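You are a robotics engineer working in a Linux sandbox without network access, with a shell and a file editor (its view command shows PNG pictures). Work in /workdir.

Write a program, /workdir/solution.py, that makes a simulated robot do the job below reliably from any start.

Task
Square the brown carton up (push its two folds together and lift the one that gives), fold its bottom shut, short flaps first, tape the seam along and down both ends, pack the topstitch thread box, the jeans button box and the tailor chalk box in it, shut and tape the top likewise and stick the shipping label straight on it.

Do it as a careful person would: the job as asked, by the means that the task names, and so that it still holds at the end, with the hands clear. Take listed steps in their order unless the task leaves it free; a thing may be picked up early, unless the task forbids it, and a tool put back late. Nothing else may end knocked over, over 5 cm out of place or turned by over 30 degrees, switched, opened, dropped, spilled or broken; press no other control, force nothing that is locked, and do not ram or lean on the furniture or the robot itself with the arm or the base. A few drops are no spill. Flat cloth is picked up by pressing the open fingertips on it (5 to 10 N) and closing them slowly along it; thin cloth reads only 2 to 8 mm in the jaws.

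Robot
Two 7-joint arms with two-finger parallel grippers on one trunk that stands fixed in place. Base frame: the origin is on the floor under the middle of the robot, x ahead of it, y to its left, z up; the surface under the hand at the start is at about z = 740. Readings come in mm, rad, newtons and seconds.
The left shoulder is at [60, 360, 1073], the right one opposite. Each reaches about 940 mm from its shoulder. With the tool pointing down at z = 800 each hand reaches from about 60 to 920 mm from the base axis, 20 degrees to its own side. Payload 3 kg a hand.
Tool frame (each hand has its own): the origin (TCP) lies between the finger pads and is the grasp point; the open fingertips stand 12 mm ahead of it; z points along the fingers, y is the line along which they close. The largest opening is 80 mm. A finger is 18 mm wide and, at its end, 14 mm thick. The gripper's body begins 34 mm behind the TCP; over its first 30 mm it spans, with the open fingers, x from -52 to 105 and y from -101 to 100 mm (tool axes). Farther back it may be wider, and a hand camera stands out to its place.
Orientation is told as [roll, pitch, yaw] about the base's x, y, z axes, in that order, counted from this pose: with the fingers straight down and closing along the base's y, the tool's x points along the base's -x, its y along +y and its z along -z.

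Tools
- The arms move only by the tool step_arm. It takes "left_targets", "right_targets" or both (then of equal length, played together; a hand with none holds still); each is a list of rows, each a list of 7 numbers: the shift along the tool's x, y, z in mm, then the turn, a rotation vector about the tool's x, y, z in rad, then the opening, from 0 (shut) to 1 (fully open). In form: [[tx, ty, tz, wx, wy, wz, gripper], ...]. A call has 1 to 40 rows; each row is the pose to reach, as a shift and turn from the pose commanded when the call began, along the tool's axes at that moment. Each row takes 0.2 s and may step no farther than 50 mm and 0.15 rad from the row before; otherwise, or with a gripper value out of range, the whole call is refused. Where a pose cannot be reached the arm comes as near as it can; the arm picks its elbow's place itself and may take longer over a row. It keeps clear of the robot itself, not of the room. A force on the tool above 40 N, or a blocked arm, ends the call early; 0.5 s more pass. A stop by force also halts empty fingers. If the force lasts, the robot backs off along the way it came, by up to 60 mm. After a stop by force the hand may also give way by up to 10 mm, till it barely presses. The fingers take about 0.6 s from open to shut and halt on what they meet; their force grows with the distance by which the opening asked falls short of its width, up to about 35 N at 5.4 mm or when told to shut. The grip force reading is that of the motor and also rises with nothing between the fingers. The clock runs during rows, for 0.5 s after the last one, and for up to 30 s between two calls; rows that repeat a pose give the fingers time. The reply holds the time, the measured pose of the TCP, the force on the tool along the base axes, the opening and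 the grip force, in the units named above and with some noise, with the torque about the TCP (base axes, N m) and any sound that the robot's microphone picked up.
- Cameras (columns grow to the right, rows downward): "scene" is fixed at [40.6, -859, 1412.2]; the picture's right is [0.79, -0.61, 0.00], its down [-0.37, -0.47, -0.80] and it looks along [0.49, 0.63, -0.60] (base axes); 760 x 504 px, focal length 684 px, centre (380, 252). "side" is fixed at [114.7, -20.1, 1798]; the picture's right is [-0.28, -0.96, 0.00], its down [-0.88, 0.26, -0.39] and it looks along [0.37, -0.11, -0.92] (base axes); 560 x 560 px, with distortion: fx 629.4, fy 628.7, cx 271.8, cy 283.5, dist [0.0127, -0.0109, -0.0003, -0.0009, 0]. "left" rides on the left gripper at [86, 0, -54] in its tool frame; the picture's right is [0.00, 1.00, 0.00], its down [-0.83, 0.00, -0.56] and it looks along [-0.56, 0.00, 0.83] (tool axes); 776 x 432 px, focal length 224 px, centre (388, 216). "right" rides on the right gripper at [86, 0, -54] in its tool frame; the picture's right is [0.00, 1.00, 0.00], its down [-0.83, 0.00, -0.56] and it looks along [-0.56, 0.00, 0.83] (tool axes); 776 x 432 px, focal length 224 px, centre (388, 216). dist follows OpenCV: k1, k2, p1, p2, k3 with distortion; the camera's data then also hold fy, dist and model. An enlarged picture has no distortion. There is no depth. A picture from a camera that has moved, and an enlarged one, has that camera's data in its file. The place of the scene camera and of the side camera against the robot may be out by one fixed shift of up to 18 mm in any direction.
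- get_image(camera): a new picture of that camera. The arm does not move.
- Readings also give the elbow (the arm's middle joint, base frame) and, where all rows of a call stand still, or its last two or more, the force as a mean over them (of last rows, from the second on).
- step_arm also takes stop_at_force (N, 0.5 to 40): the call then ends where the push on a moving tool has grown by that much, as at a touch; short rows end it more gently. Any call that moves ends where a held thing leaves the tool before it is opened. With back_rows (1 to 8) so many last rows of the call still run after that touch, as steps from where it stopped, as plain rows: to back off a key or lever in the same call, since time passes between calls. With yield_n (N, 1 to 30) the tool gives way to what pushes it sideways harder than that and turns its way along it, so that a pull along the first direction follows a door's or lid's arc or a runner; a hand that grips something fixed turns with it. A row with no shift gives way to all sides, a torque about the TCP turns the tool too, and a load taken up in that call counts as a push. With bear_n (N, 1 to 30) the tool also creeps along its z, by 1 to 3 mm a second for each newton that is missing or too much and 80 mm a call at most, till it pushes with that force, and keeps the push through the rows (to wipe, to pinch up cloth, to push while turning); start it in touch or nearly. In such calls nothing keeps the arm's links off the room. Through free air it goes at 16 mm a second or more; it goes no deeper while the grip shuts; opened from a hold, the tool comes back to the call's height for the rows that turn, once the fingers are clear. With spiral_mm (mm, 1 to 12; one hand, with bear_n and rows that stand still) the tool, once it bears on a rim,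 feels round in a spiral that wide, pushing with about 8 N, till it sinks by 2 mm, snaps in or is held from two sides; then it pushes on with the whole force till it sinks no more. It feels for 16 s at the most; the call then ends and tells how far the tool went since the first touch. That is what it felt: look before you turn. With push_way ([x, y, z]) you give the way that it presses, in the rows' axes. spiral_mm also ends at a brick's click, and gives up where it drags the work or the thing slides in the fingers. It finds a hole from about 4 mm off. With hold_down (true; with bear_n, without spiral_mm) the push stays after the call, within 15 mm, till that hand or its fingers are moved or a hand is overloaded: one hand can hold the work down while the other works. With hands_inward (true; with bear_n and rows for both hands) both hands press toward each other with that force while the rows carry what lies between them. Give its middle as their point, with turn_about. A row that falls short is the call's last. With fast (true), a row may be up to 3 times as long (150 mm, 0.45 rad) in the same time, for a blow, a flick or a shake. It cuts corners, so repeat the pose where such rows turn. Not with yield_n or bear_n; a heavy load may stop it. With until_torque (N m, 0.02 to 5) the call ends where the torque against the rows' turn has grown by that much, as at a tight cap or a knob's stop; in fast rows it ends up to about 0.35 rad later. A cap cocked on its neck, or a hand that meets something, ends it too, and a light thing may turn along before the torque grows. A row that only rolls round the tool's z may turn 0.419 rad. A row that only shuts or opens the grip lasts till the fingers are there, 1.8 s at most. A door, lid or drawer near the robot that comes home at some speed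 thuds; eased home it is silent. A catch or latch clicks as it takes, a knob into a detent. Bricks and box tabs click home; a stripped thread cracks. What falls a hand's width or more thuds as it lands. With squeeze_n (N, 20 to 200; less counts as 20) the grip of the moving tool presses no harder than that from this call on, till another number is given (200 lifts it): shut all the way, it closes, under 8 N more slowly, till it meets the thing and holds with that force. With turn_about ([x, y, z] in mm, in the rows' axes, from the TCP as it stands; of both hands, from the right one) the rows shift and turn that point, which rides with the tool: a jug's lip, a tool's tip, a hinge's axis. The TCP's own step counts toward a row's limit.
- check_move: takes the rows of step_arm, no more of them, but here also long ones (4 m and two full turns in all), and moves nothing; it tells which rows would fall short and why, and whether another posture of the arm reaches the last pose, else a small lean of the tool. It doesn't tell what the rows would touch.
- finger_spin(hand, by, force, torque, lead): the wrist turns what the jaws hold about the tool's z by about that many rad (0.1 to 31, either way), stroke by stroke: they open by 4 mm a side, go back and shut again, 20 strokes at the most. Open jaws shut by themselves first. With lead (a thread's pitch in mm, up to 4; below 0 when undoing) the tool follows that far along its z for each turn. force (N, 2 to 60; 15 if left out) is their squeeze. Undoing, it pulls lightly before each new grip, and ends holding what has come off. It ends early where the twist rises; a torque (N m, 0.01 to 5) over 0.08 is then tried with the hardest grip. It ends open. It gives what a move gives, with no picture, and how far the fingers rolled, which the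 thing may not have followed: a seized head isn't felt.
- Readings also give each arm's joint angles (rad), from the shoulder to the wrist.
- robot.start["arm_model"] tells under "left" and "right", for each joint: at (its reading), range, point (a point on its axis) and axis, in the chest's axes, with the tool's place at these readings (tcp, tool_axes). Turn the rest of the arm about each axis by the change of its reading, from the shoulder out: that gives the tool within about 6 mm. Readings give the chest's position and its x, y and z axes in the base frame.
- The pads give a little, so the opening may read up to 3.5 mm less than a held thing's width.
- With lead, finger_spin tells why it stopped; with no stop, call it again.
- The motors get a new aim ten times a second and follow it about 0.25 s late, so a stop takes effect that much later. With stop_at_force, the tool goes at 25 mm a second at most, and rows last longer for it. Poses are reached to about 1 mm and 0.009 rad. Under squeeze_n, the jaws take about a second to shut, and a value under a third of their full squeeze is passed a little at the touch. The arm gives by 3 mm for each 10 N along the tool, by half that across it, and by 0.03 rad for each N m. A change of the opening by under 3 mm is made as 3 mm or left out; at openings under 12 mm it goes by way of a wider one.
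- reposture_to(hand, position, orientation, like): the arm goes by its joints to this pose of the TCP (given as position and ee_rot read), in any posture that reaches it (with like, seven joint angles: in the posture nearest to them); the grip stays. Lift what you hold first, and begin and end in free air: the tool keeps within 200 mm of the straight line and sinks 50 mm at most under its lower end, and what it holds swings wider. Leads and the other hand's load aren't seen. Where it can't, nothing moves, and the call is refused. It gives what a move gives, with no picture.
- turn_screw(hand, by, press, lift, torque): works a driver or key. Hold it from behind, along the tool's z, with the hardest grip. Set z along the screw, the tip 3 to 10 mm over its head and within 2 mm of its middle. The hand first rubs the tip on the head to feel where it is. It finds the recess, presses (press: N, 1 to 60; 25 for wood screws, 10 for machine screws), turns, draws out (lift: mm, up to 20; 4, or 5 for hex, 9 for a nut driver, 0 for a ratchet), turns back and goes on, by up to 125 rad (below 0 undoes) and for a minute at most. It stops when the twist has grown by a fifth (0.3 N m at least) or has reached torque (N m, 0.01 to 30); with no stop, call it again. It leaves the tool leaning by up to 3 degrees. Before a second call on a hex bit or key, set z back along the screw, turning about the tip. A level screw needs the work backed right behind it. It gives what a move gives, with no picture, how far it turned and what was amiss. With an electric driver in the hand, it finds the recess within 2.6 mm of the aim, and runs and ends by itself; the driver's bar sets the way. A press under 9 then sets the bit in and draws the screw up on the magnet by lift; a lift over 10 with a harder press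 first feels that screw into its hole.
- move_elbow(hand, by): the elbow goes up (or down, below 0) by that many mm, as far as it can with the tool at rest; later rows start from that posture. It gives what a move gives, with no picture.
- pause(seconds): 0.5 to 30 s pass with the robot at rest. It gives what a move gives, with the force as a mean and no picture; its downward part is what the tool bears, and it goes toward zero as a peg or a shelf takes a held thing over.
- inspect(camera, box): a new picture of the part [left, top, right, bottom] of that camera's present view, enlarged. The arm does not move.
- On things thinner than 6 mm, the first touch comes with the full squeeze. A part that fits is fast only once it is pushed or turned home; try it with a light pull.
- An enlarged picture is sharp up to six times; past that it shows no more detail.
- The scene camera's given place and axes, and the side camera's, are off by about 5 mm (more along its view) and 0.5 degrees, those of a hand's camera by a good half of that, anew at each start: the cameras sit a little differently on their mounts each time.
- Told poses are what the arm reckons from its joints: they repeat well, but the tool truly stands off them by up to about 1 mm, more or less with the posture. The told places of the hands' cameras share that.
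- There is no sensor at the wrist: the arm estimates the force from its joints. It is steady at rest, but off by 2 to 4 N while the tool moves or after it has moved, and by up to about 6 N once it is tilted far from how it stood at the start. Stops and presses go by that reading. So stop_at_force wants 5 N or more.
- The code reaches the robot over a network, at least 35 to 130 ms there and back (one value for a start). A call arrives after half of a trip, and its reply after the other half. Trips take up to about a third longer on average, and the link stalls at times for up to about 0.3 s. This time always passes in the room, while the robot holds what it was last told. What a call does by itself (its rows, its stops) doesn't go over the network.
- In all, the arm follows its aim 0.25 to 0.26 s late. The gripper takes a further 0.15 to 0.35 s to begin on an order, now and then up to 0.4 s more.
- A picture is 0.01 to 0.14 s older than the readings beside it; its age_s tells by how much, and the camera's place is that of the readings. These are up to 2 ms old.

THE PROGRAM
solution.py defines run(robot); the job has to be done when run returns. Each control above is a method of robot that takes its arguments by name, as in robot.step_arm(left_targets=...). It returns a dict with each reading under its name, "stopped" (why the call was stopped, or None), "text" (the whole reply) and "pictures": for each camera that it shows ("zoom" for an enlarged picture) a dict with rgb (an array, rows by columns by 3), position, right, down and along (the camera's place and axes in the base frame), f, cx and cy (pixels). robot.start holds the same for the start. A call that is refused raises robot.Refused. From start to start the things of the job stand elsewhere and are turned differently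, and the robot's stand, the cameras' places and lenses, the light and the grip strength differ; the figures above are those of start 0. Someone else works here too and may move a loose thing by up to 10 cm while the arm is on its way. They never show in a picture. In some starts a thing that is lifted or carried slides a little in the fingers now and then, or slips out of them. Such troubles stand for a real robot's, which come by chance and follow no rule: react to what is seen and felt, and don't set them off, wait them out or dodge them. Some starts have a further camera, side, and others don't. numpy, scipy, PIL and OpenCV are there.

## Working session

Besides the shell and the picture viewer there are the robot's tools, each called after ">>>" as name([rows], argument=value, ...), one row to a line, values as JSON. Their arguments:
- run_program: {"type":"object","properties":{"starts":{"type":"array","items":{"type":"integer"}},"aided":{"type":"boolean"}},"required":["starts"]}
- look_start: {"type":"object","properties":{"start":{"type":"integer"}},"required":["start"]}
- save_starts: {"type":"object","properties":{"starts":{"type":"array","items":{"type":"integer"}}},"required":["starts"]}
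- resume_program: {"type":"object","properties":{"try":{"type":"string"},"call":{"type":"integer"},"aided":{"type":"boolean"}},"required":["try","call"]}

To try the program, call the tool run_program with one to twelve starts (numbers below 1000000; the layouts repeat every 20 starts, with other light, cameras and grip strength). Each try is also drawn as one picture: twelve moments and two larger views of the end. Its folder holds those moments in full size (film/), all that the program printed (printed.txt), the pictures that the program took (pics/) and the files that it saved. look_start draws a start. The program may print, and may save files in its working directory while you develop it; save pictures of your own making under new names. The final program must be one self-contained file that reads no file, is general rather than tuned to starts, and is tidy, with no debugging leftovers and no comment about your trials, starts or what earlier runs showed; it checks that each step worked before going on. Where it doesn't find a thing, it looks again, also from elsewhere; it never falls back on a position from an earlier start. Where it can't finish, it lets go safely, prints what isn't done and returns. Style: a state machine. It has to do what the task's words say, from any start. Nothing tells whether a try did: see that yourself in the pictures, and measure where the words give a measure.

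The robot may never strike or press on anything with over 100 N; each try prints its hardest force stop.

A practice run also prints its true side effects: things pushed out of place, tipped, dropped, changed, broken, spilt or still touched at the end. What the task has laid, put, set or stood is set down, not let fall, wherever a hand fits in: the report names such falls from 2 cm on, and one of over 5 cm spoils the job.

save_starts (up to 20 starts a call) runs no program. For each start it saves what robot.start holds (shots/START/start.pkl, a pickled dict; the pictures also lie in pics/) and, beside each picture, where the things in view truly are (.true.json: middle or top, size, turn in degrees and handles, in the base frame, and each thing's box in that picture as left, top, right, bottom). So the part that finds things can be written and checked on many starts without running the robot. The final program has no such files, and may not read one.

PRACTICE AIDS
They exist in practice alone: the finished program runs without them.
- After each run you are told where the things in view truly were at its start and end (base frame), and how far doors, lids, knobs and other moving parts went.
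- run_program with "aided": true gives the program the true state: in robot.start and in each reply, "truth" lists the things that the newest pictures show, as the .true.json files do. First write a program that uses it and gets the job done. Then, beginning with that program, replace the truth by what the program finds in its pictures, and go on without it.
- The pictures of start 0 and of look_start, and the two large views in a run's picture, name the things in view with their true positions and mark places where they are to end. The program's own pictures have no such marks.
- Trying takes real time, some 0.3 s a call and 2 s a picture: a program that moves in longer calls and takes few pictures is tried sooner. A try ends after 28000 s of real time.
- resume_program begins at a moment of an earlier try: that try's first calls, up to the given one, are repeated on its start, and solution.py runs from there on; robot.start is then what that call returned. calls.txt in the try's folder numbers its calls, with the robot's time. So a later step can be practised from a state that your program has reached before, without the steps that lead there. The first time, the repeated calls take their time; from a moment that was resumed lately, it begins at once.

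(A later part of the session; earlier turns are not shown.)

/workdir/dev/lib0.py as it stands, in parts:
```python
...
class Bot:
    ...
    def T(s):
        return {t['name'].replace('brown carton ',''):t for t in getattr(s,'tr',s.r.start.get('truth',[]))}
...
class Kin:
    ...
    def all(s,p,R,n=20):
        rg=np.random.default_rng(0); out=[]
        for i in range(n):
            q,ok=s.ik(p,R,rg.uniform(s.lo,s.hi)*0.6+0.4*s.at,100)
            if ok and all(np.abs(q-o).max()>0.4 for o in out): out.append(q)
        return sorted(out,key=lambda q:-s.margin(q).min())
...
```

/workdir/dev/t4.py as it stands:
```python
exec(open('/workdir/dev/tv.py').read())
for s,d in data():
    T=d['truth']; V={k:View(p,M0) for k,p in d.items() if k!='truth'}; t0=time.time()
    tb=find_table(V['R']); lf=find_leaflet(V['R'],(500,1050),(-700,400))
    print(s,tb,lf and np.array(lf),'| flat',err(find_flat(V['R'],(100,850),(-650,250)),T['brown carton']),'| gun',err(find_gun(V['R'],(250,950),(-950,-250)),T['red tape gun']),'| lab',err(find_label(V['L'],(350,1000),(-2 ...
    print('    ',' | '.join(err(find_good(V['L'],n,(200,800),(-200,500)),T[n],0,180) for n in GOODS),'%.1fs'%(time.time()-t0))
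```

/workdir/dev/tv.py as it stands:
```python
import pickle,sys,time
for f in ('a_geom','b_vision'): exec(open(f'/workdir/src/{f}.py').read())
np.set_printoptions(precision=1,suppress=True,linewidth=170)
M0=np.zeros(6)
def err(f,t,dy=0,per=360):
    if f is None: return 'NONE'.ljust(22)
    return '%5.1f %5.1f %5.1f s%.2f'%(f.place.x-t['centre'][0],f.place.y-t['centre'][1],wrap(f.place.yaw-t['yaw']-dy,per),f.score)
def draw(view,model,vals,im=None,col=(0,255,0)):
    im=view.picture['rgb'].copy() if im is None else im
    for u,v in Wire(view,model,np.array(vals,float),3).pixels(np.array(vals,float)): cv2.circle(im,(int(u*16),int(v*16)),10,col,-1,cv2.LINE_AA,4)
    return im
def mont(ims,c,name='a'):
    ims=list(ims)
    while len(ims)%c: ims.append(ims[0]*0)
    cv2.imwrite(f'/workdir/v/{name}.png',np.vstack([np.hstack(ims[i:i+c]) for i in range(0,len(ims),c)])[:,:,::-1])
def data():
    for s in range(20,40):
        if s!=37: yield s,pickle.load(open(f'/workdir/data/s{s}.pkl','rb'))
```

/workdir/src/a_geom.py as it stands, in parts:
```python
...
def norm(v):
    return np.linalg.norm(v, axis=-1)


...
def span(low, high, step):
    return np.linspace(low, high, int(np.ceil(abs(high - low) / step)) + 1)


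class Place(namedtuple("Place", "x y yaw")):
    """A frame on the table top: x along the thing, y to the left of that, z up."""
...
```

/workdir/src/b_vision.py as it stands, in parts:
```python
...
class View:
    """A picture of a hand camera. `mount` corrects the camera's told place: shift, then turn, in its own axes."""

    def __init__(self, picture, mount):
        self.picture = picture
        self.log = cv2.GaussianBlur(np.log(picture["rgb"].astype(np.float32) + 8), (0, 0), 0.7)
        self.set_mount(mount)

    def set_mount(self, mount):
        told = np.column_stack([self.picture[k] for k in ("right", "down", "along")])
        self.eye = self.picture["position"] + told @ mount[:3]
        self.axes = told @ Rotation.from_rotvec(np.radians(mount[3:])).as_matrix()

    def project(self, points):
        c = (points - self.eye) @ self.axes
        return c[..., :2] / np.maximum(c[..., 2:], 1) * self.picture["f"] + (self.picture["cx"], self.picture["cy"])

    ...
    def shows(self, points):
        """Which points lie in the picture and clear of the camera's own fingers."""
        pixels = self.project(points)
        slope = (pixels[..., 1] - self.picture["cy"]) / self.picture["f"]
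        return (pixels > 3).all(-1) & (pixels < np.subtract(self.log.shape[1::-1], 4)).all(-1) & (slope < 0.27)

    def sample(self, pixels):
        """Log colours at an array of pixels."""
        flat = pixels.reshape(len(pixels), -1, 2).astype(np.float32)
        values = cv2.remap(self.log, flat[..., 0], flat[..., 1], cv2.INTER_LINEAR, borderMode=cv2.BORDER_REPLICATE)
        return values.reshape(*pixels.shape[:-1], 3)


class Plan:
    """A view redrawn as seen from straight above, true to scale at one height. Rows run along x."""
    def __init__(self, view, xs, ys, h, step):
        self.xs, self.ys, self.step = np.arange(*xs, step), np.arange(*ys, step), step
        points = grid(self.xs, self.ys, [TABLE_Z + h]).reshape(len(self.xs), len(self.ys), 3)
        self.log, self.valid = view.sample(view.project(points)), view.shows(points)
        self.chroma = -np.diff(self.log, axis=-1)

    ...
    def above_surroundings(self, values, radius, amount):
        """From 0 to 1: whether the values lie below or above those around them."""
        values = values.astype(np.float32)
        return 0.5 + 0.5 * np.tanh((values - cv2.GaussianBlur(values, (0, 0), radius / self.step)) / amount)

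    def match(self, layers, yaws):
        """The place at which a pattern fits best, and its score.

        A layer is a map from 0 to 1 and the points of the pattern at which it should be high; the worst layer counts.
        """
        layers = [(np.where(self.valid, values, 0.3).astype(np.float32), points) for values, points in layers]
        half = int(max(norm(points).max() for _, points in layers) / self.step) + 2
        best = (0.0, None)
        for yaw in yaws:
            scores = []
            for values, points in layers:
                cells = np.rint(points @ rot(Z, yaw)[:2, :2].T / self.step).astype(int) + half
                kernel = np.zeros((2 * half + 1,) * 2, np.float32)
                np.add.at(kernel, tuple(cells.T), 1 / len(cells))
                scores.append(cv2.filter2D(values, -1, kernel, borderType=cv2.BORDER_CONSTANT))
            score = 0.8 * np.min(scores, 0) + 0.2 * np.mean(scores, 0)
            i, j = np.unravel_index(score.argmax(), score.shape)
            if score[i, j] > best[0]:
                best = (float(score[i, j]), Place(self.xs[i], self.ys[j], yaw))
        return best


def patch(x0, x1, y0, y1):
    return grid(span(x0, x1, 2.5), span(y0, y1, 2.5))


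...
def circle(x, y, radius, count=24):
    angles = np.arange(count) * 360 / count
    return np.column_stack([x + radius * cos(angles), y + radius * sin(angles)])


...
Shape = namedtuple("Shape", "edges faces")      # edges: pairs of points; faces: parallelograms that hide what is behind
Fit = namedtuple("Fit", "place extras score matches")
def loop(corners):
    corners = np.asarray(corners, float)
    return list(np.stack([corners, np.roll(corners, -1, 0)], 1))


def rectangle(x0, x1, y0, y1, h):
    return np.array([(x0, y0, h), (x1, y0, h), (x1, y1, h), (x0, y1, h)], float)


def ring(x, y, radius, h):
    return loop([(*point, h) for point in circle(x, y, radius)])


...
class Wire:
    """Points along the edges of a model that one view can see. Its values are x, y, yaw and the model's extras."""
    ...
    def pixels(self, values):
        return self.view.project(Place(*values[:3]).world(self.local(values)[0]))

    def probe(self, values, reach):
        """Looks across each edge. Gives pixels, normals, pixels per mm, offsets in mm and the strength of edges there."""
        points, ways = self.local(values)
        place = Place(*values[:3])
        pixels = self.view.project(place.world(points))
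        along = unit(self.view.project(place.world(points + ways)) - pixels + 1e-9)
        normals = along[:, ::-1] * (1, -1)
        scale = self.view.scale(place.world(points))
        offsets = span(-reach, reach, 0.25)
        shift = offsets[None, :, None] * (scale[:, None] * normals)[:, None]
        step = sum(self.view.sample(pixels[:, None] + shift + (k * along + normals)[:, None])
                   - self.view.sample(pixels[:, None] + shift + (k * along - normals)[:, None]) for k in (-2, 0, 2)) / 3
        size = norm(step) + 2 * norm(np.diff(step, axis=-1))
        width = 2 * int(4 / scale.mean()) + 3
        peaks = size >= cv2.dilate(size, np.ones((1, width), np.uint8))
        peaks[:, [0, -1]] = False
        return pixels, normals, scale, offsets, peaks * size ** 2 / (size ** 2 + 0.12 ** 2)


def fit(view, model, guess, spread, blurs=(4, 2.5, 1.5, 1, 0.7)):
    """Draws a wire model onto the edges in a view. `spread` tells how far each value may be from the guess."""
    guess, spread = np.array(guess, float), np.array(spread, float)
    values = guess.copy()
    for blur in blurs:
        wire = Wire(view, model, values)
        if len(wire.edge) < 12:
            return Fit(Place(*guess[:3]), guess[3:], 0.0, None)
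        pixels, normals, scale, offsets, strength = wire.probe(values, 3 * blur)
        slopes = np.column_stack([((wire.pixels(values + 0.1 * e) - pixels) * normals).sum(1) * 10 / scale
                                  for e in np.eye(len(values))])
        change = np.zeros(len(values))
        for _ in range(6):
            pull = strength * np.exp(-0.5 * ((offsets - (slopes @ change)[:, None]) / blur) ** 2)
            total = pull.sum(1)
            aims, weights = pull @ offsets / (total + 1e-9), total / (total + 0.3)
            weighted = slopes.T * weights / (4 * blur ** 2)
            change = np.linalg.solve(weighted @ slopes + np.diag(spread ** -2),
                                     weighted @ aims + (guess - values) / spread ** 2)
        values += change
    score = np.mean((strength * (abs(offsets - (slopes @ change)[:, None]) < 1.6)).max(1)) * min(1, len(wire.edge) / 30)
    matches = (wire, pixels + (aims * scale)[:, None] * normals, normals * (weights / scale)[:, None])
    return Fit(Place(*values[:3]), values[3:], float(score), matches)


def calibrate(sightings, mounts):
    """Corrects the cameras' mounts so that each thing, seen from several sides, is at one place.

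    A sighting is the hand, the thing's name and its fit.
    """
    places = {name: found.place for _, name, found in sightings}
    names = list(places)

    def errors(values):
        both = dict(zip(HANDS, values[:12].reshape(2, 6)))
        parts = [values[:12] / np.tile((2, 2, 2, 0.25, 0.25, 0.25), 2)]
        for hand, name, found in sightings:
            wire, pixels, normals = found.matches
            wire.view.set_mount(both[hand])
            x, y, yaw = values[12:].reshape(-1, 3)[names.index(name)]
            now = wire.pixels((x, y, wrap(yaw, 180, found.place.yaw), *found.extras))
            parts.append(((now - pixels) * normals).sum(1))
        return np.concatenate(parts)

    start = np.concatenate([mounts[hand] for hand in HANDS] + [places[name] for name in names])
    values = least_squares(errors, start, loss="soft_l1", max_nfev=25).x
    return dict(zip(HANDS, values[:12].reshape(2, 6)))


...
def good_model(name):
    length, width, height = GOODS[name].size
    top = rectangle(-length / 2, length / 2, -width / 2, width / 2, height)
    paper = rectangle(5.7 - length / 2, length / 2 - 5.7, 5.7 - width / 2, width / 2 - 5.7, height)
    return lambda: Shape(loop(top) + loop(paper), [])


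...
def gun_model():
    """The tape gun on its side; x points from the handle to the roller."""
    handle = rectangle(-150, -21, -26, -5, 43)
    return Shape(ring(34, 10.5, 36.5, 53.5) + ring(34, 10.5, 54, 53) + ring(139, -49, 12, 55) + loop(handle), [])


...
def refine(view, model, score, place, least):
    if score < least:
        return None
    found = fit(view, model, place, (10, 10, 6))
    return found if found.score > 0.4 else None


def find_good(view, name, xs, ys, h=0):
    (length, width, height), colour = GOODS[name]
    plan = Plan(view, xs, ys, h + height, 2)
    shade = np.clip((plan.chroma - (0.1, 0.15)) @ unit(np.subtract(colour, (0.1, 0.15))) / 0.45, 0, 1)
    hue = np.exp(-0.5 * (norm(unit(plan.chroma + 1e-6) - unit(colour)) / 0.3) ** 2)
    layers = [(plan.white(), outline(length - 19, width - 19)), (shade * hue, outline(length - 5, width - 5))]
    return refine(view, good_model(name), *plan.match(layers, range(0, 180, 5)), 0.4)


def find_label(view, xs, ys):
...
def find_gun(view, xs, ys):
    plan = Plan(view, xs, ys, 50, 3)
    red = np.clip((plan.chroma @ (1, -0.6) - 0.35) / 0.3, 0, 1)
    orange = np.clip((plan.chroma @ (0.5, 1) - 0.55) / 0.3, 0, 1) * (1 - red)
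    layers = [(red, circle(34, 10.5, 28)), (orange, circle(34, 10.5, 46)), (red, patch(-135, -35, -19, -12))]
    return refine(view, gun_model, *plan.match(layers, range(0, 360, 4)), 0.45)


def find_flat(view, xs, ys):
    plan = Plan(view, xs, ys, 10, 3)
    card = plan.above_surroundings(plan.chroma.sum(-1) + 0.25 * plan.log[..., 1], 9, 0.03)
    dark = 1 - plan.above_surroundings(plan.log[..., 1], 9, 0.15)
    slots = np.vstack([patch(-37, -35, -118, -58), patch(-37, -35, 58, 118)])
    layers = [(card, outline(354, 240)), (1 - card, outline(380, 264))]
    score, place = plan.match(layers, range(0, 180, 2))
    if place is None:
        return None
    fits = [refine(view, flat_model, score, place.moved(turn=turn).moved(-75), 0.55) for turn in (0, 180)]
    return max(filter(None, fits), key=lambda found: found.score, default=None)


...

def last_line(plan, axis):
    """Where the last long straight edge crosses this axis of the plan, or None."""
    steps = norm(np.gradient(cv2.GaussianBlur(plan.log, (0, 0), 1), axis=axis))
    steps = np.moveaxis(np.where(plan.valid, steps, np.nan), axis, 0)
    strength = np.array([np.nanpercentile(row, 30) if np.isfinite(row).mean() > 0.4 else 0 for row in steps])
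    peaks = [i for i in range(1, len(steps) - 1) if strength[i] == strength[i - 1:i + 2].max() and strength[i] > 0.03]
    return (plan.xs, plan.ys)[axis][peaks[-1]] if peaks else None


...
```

```bash
cd /workdir; cat > dev/t5.py <<'E'
exec(open('/workdir/dev/tv.py').read())
D=dict(data()); ims=[]
def crop(v,model,f,P,r=45):
    u,w=v.project(np.array(P)); k=400/(2*r)
    M=np.array([[k,0,-(u-r)*k],[0,k,-(w-r)*k]]); im=cv2.warpAffine(v.picture['rgb'],M,(400,400),flags=cv2.INTER_CUBIC)
    if f:
      vals=np.r_[f.place,f.extras]
      for p in Wire(v,model,vals,4).pixels(vals): cv2.circle(im,tuple(int(a) for a in M@[*p,1]),1,(0,255,0),-1)
    return im
for s in (21,22,24,36):
    d=D[s]; T=d['truth']; L=View(d['L'],M0); R=View(d['R'],M0)
    ims.append(crop(L,label_model,find_label(L,(350,1000),(-250,450)),T['shipping label']['centre']))
    n='topstitch thread box'; ims.append(crop(L,good_model(n),find_good(L,n,(200,800),(-200,500)),T[n]['centre']))
    ims.append(crop(R,gun_model,find_gun(R,(250,950),(-950,-250)),T['red tape gun']['centre'],85))
    p=Plan(R,(120,720),(-1050,-450),0,1.5); ims.append(np.clip(np.exp(p.log)-8,0,255).astype('uint8')[::-1,::-1])
mont(ims,4)
E
python3 dev/t5.py
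```

```text
(no output)
```

View /workdir/v/a.png

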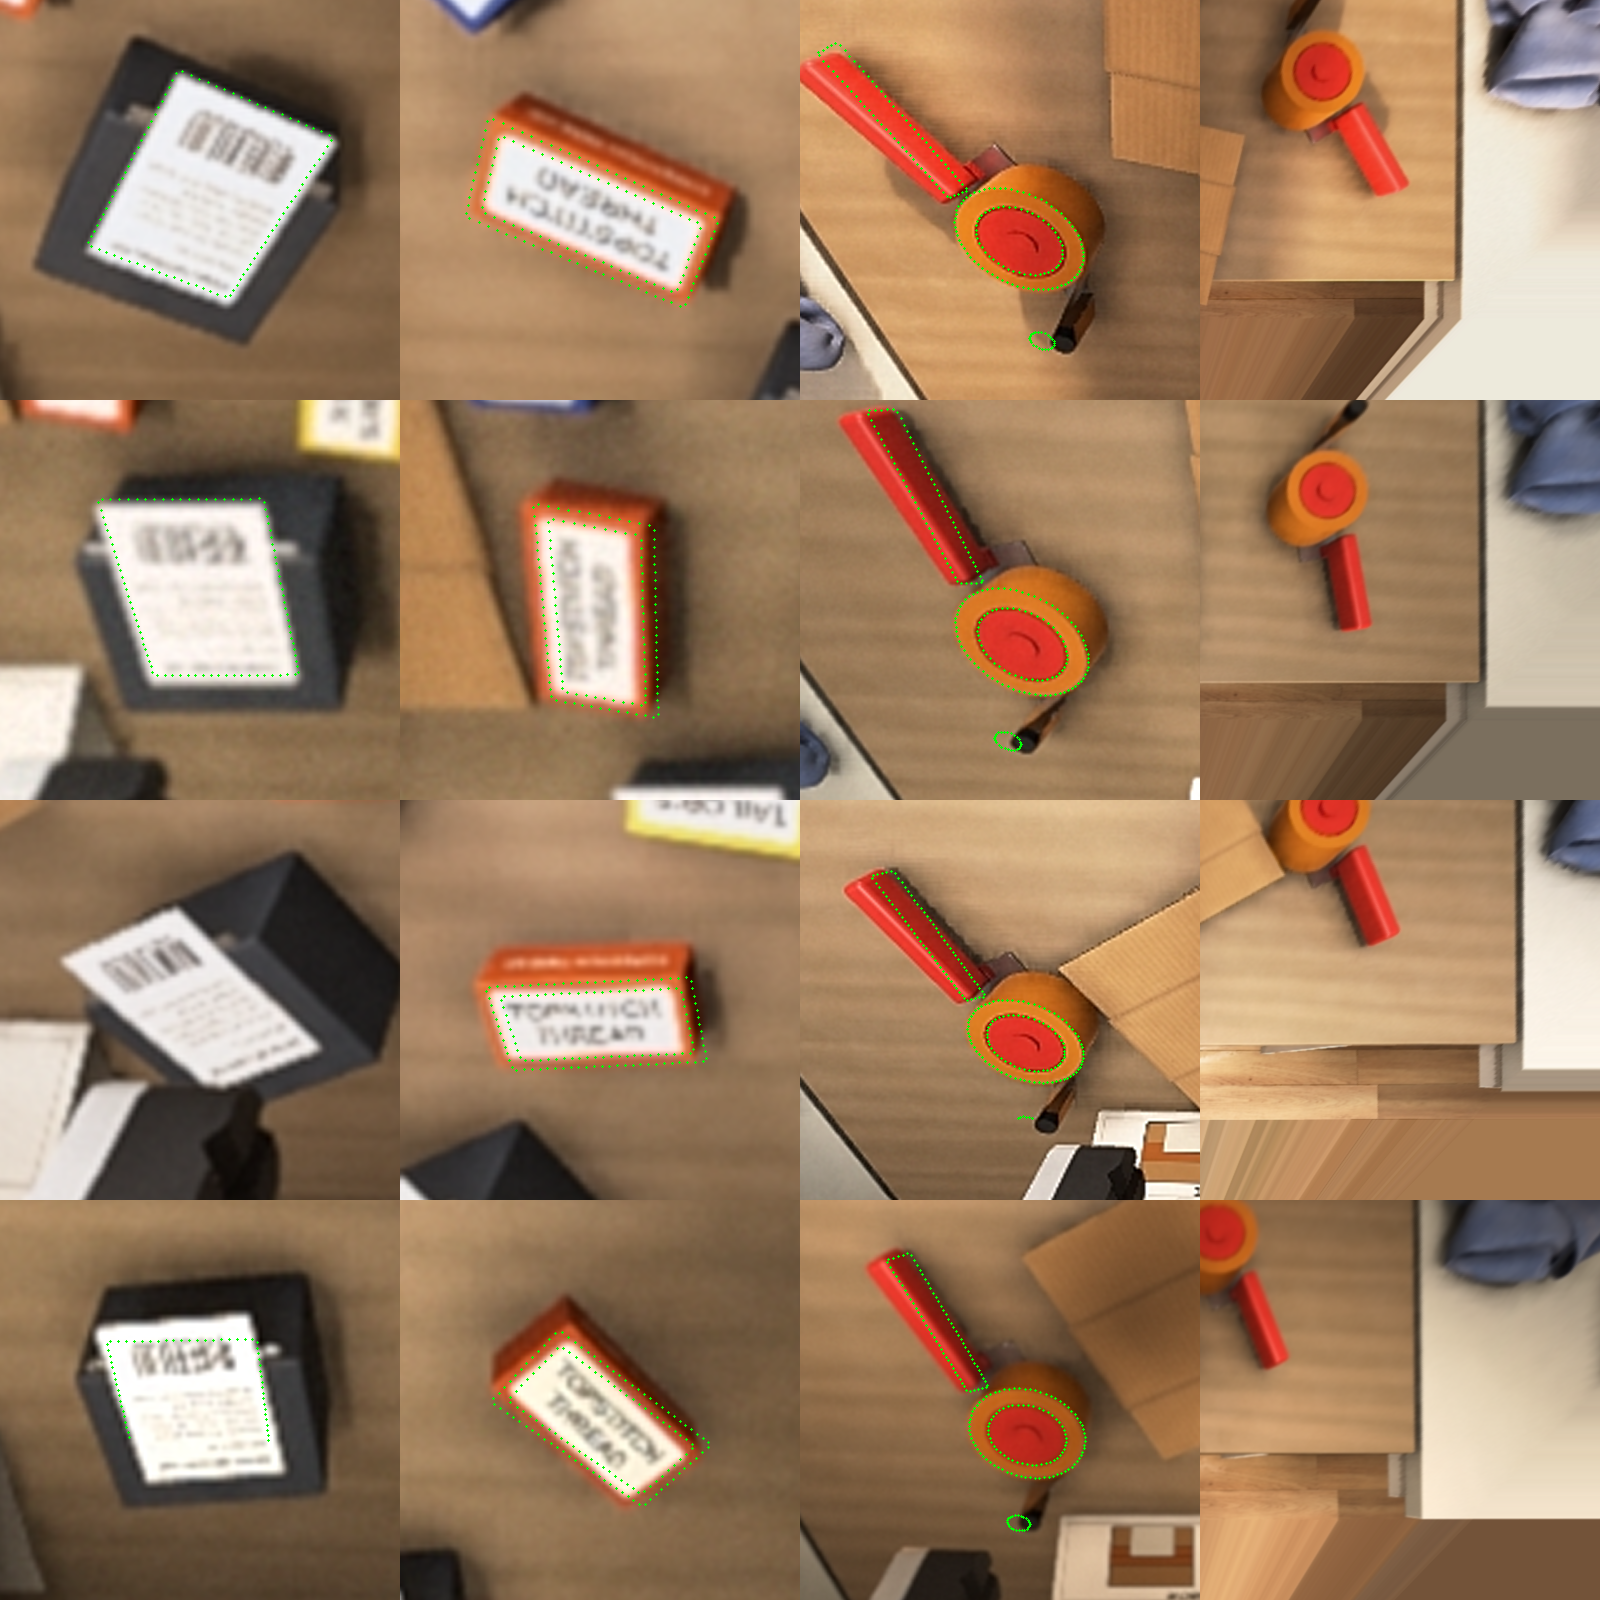

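```bash
cd /workdir; ls runs/051_start20/pics | head; cat runs/051_start20/pics/*zoom.json | head -c 700; echo; head -c 1500 runs/051_start20/calls.txt; df -h /workdir | tail -1; grep -h -i "stop" runs/04*/printed.txt | sort | uniq -c | sort -rn | head -12
```

```text
000_left.json
000_left.png
000_right.json
000_right.png
000_scene.json
000_scene.png
000_side.json
000_side.png
002_left.json
002_left.png
{"position": [313.2, -300.3, 1182.7], "right": [0.0009, 1.0, 0.0011], "down": [0.8263, -0.0014, 0.5632], "along": [0.5632, 0.0004, -0.8264], "f": 390.7, "cx": 335.8, "cy": 375.8, "age_s": 0.044}{"position": [313.2, -300.2, 1182.6], "right": [0.0009, 1.0, 0.0009], "down": [0.8265, -0.0013, 0.5629], "along": [0.5629, 0.0002, -0.8265], "f": 569.4, "cx": 770.9, "cy": 317.4, "age_s": 0.034}
1 1.6 s step_arm
2 1.7 s get_image
3 1.8 s get_image
4 1.9 s inspect
5 1.9 s inspect
6 5.1 s step_arm
7 5.2 s get_image
8 5.3 s get_image
9 9.0 s step_arm
10 9.1 s get_image
11 11.9 s step_arm
12 12.0 s get_image
13 14.8 s step_arm
14 14.9 s get_image
/dev/vda        252G  2.7G   79G   4% /
      2   [5] ["stopped in row 4 (right hand): the force on the tool changed by as much as was asked; the commanded pose now lies on the row's line, as far along as t"]
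      1   [9] ['stopped in row 6 (left hand): the force on the tool passed its limit at 40 N (the readings are from after the stop); the commanded pose is now the mea']
      1   [9] ['stopped in row 1 (left hand): the force on the tool passed its limit at 40 N (the readings are from after the stop); the commanded pose is now the mea']
      1   [53] ["stopped in row 4 (right hand): the force on the tool changed by as much as was asked; the commanded pose now lies on the row's line, as far along as t"]
      1   [39] ["stopped in row 7 (left hand): the force on the tool changed by as much as was asked; the commanded pose now lies on the row's line, as far along as th"]
      1   [27] ["stopped in row 4 (right hand): the force on the tool changed by as much as was asked; the commanded pose now lies on the row's line, as far along as t"]
      1   [25] ["stopped in row 7 (left hand): the force on the tool changed by as much as was asked; the commanded pose now lies on the row's line, as far along as th"]
      1   [15] ['stopped in row 1 (left hand): the held thing left the tool; the commanded pose is now the measured one']
      1   [11] ["stopped in row 5 (left hand): the force on the tool changed by as much as was asked; the commanded pose now lies on the row's line, as far along as th"]
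```

```bash
cd /workdir/src; python3 - <<'E'
s=open('b_vision.py').read()
s=s.replace('''    def __init__(self, picture, mount):
        self.picture = picture
        self.log = cv2.GaussianBlur(np.log(picture["rgb"].astype(np.float32) + 8), (0, 0), 0.7)
        self.set_mount(mount)
''','''    def __init__(self, picture, mount, opening=80):
        self.picture, self.gap = picture, opening / 220 - 0.04
        self.centre = vec(picture["cx"], picture["cy"]) - 0.5
        self.rgb = cv2.GaussianBlur(picture["rgb"].astype(np.float32) + 8, (0, 0), 0.7)
        self.set_mount(mount)
''')
s=s.replace('''* self.picture["f"] + (self.picture["cx"], self.picture["cy"])''','''* self.picture["f"] + self.centre''')
s=s.replace('''        slope = (pixels[..., 1] - self.picture["cy"]) / self.picture["f"]
        return (pixels > 3).all(-1) & (pixels < np.subtract(self.log.shape[1::-1], 4)).all(-1) & (slope < 0.27)
''','''        right, below = np.moveaxis((pixels - self.centre) / self.picture["f"], -1, 0)
        clear = (below < 0.26) | ((abs(right) < self.gap) & (below < 0.8))
        return (pixels > 3).all(-1) & (pixels < np.subtract(self.rgb.shape[1::-1], 4)).all(-1) & clear
''')
s=s.replace('"""Log colours at an array of pixels."""','"""Colours at an array of pixels."""').replace('cv2.remap(self.log,','cv2.remap(self.rgb,')
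s=s.replace('self.log, self.valid = view.sample(view.project(points)), view.shows(points)','self.log, self.valid = np.log(view.sample(view.project(points))), view.shows(points)')
s=s.replace('''        step = sum(self.view.sample(pixels[:, None] + shift + (k * along + normals)[:, None])
                   - self.view.sample(pixels[:, None] + shift + (k * along - normals)[:, None]) for k in (-2, 0, 2)) / 3
        size = norm(step) + 2 * norm(np.diff(step, axis=-1))
        width = 2 * int(4 / scale.mean()) + 3
        peaks = size >= cv2.dilate(size, np.ones((1, width), np.uint8))
        peaks[:, [0, -1]] = False
''','''        before, after = (sum(self.view.sample(pixels[:, None] + shift + (k * along + s * normals)[:, None])
                             for k in (-2, 0, 2)) for s in (-1, 1))
        steep = norm(after - before) + norm(np.diff(after - before, axis=-1))
        peaks = steep >= cv2.dilate(steep, np.ones((1, 2 * int(4 / scale.mean()) + 3), np.uint8))
        peaks[:, [0, -1]] = False
        ratio = np.log(after / before)
        size = norm(ratio) + 2 * norm(np.diff(ratio, axis=-1))
''')
a=s.index('def fit(view'); b=s.index('def calibrate')
s=s[:a]+'''def fit(views, model, guess, spread, blurs=(4, 2.5, 1.5, 1, 0.7)):
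    """Draws a wire model onto the edges in some views. `spread` tells how far each value may be from the guess."""
    guess, spread = np.array(guess, float), np.array(spread, float)
    values = guess.copy()
    for blur in blurs:
        wires = [wire for wire in (Wire(view, model, values) for view in views) if len(wire.edge) > 10]
        if not wires:
            return Fit(Place(*guess[:3]), guess[3:], 0.0, None)
        offsets = span(-3 * blur, 3 * blur, 0.25)
        pixels, normals, scale, strength = map(np.concatenate, zip(*(wire.probe(values, offsets) for wire in wires)))
        moved = [np.concatenate([wire.pixels(values + 0.1 * e) for wire in wires]) for e in np.eye(len(values))]
        slopes = (((np.array(moved) - pixels) * normals).sum(-1) * 10 / scale).T
        change = np.zeros(len(values))
        for _ in range(6):
            pull = strength * np.exp(-0.5 * ((offsets - (slopes @ change)[:, None]) / blur) ** 2)
            total = pull.sum(1)
            aims, weights = pull @ offsets / (total + 1e-9), total / (total + 0.3)
            weighted = slopes.T * weights / (4 * blur ** 2)
            change = np.linalg.solve(weighted @ slopes + np.diag(spread ** -2),
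                                     weighted @ aims + (guess - values) / spread ** 2)
        values += change
    score = np.mean((strength * (abs(offsets - (slopes @ change)[:, None]) < 1.6)).max(1)) * min(1, len(pixels) / 30)
    matches = (wires[0], pixels + (aims * scale)[:, None] * normals, normals * (weights / scale)[:, None])
    return Fit(Place(*values[:3]), values[3:], float(score), matches)


'''+s[b:]
s=s.replace('''    def probe(self, values, reach):
        """Looks across each edge. Gives pixels, normals, pixels per mm, offsets in mm and the strength of edges there."""''','''    def probe(self, values, offsets):
        """Looks across the edges. Gives pixels, normals, pixels per mm and the strength of an edge at each offset."""''')
s=s.replace('        offsets = span(-reach, reach, 0.25)\n','').replace('return pixels, normals, scale, offsets, peaks','return pixels, normals, scale, peaks')
s=s.replace('found = fit(view, model, place, (10, 10, 6))','found = fit([view], model, place, (10, 10, 6))')
s=s.replace('''    handle = rectangle(-150, -21, -26, -5, 43)
    return Shape(ring(34, 10.5, 36.5, 53.5) + ring(34, 10.5, 54, 53) + ring(139, -49, 12, 55) + loop(handle), [])
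''','''    top, bottom = rectangle(-150, -21, -26, -5, 44), rectangle(-150, -21, -26, -5, 14)
    rings = ring(34, 10.5, 36.5, 53.5) + ring(34, 10.5, 54, 53) + ring(139, -49, 12, 55)
    sides = [np.array([a, b, b - 30 * Z, a - 30 * Z]) for a, b in loop(top)]
    return Shape(rings + loop(top) + loop(bottom)[::2], [top] + sides)
''')
s=s.replace('''    layers = [(red, circle(34, 10.5, 28)), (orange, circle(34, 10.5, 46)), (red, patch(-135, -35, -19, -12))]
    return refine(view, gun_model, *plan.match(layers, range(0, 360, 4)), 0.45)
''','''    layers = [(red, circle(34, 10.5, 28)), (orange, circle(34, 10.5, 46)), (red, patch(-135, -35, -19, -12))]
    score, place = plan.match(layers, range(0, 360, 4))
    return best_of(refine(view, gun_model, score, place.moved(34, 10.5, turn).moved(-34, -10.5), 0.45)
                   for turn in (-10, -5, 0, 5, 10))
''')
s=s.replace('''    slots = np.vstack([patch(-37, -35, -118, -58), patch(-37, -35, 58, 118)])
''','').replace('''    dark = 1 - plan.above_surroundings(plan.log[..., 1], 9, 0.15)
''','')
s=s.replace('''    if place is None:
        return None
    fits = [refine(view, flat_model, score, place.moved(turn=turn).moved(-75), 0.55) for turn in (0, 180)]
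    return max(filter(None, fits), key=lambda found: found.score, default=None)
''','''    return best_of(refine(view, flat_model, score, place.moved(turn=turn).moved(-75), 0.55) for turn in (0, 180))
''')
s=s.replace('best = (0.0, None)','best = (0.0, Place(0, 0, 0))')
s=s.replace('''def find_good(''','''def best_of(fits):
    return max(filter(None, fits), key=lambda found: found.score, default=None)


def find_good(''')
a=s.index('def last_line')
s=s[:a]+'''def straight_edges(plan, axis):
    """How strongly an edge runs right across the plan, at each step along this axis."""
    steps = norm(np.gradient(cv2.GaussianBlur(plan.log, (0, 0), 1), axis=axis))
    steps = np.moveaxis(np.where(plan.valid, steps, np.nan), axis, 0)
    return np.array([np.nanpercentile(row, 25) if np.isfinite(row).mean() > 0.6 else 0 for row in steps])


def find_table(view):
    """The near right corner of the table, or None."""
    plan = Plan(view, (120, 520), (-680, 200), 0, 3)
    strength = straight_edges(plan, 0)
    if strength.max() < 0.04:
        return None
    last = np.flatnonzero(strength > max(0.04, 0.3 * strength.max()))[-1]
    front = plan.xs[max(0, last - 3):][strength[max(0, last - 3):last + 1].argmax()]
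    plan = Plan(view, (front + 20, front + 250), (-1050, -560), 0, 3)
    strength = straight_edges(plan, 1)
    return Place(float(front), plan.ys[strength.argmax()] + 8.0, 0) if strength.max() > 0.08 else None
'''
open('b_vision.py','w').write(s)
E
cd ..; sed -i 's/print(s,tb,/print(s,tb and np.array(tb),/' dev/t4.py; python3 dev/t4.py
```

```text
20 [ 264. -886.    0.] [ 760 -384    4] | flat  -1.5  -1.5  -0.4 s0.74 | gun   1.9  -4.8  -0.1 s0.75 | lab  -2.1   5.1   0.1 s0.79
       0.5   3.7   0.3 s0.98 |   0.4   5.6   0.1 s0.83 |  -0.2   3.2  -0.2 s0.65 3.6s
21 [ 297. -835.    0.] [ 708 -224    0] | flat   2.8  -3.4   0.5 s0.87 | gun   9.0  -4.7  -0.3 s0.76 | lab  -1.0   4.8   0.3 s0.66
       0.7   3.7  -0.1 s0.69 |  -0.0   3.8   0.1 s0.91 |   0.4   4.1   0.1 s0.80 3.7s
22 [ 294. -871.    0.] [ 764 -296    0] | flat  -0.3   1.4   0.5 s0.84 | gun   1.2   4.9   0.3 s0.77 | lab  -1.0   3.5   0.2 s0.49
       0.7   2.1   0.2 s0.81 |   0.0   2.1   0.7 s0.76 |  -2.2   1.7   0.2 s0.73 3.7s
23 [ 297. -730.    0.] [ 768 -144    0] | flat   1.4   1.5  -0.1 s0.89 | gun   3.3   0.9   0.1 s0.80 | lab  -1.5   2.4   0.4 s0.51
      -0.7   2.1   0.3 s0.90 |  -3.0   2.6   0.6 s0.98 |  -2.0   0.7   0.4 s0.81 3.7s
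24 [ 348. -925.    0.] [ 824 -372   -4] | flat   6.3   0.4   0.3 s0.84 | gun   9.1   2.8  -0.0 s0.74 | lab NONE                  
       3.5  -1.5  -1.9 s0.53 |   3.1  -2.2  -0.1 s0.90 |   0.6  -0.9  -0.4 s0.76 3.7s
25 [ 243. -823.    0.] [ 700 -280   -6] | flat  -1.0   3.2  -0.3 s0.93 | gun   0.4   4.4  -0.3 s0.74 | lab  -4.5  -0.9   0.6 s0.58
      -4.7  -1.9   0.5 s0.99 |  -4.2  -1.1  -0.3 s0.96 | NONE                   3.6s
26 [ 246. -778.    0.] [ 716 -268    0] | flat  -4.7  -0.6   0.6 s0.83 | gun  -0.8  -0.5   1.4 s0.82 | lab  -5.3   2.9  -0.0 s0.85
      -2.8   0.8  -0.1 s0.65 |  -2.2   0.8   0.4 s0.99 |  -2.0   2.6   0.1 s0.87 3.7s
27 [ 243. -835.    0.] [ 716 -260    0] | flat  -2.5  -3.7  -0.3 s0.87 | gun  -0.4  -4.7   0.4 s0.79 | lab  -2.2   3.6   0.0 s0.79
       0.1   3.1  -0.2 s0.86 |   1.0   2.3   0.2 s0.99 |   1.4   4.0  -0.1 s0.99 3.7s
28 [ 291. -874.    0.] [ 736 -300   -8] | flat  -3.5   2.2   0.1 s0.90 | gun  -1.7   2.6  -0.7 s0.70 | lab  -4.4  -2.2   0.6 s0.58
      -1.8  -3.6   0.4 s0.79 |  -0.7  -4.1  -0.4 s0.75 |  -2.6  -2.8   0.2 s0.74 3.6s
29 [ 345. -880.    0.] [ 812 -376    0] | flat   1.7  -4.0   0.1 s0.51 | gun   2.2   1.0   0.0 s0.72 | lab  -2.9  -1.7  -0.6 s0.96
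      -0.9  -0.4  -0.6 s0.67 |   0.8   0.2  -0.4 s0.99 |  -0.7  -2.7   0.6 s0.68 3.7s
30 [ 342. -778.    0.] [ 764 -124   10] | flat  -0.5   0.7  -0.3 s0.90 | gun   2.0  -0.4   0.8 s0.72 | lab   0.1   1.3   0.1 s0.89
       1.6   0.9   0.2 s0.99 |   1.2   0.5   0.5 s0.80 |   2.9   1.2   0.5 s0.86 3.7s
31 [ 246. -736.    0.] [ 720 -160   -2] | flat   0.8  -6.7   0.1 s0.83 | gun   4.4  -5.0   0.2 s0.72 | lab   0.3   5.9   0.1 s0.50
       2.6   7.3   0.5 s0.48 |   2.2   6.2  -0.0 s0.88 |   1.6   6.3   0.2 s0.51 3.6s
32 [ 291. -778.    0.] [ 744 -124    0] | flat  -2.5  -1.1  -0.3 s0.59 | gun  -2.5   0.7   0.4 s0.70 | lab  -0.8  -5.2  -0.2 s0.58
       1.2  -4.7  -0.5 s0.82 |   0.2  -4.8  -0.1 s0.91 |  -2.3  -4.3   0.7 s0.53 3.7s
33 [ 300. -823.    0.] [ 772 -248    4] | flat   2.2  -7.8   1.2 s0.41 | gun   3.6   3.6  -0.1 s0.73 | lab  -0.5  -4.5  -1.2 s0.76
       1.8  -3.8  -0.3 s0.89 |  -0.0  -2.2  -0.8 s0.94 |   0.4  -2.5  -0.7 s0.68 3.5s
34 [ 441. -820.    0.] [ 904 -260   -2] | flat  -5.3  -3.2  -0.4 s0.51 | gun  -8.9   2.4  -0.3 s0.72 | lab  -7.6  -2.6 179.5 s0.97
      -3.2  -0.4  -0.8 s0.68 |  -6.0  -0.9  -0.8 s0.80 |  -5.7   0.2  -0.9 s0.72 3.5s
35 [ 294. -832.    0.] [ 776 -212    0] | flat   1.3  -4.2   0.2 s0.73 | gun   4.2  -2.4   0.2 s0.75 | lab  -2.8   2.5  -0.1 s0.99
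       0.3   0.7  -0.2 s0.97 |  -0.4  -0.9   0.1 s0.95 |  -9.5   3.4  -0.7 s0.53 3.7s
36 [ 339. -772.    0.] None | flat  -4.5   4.9  -0.3 s0.79 | gun  -2.1   5.7   0.4 s0.72 | lab   1.6  -4.3   0.0 s0.50
       3.4  -0.6   0.2 s0.55 |   2.9  -1.1  -0.2 s0.92 |  -0.8  -0.9  -0.6 s0.86 3.6s
38 None [ 632 -136   -4] | flat  -2.6  -0.5  -0.4 s0.91 | gun  -1.2  -2.1   0.3 s0.80 | lab   0.5   1.8  -0.0 s0.50
       0.7   1.1  -0.1 s0.47 |   1.8  -0.4  -0.0 s0.85 |  -1.4  -2.2   0.2 s0.94 3.6s
39 [ 297. -874.    0.] [ 716 -220   10] | flat   1.3   0.8   0.5 s0.82 | gun   3.0   3.9   0.1 s0.74 | lab  -2.0   1.5   0.3 s0.90
      -0.8   1.2  -0.2 s0.82 |  -1.2   2.0  -0.8 s0.91 |  -0.2   1.3   0.0 s0.80 3.6s
```

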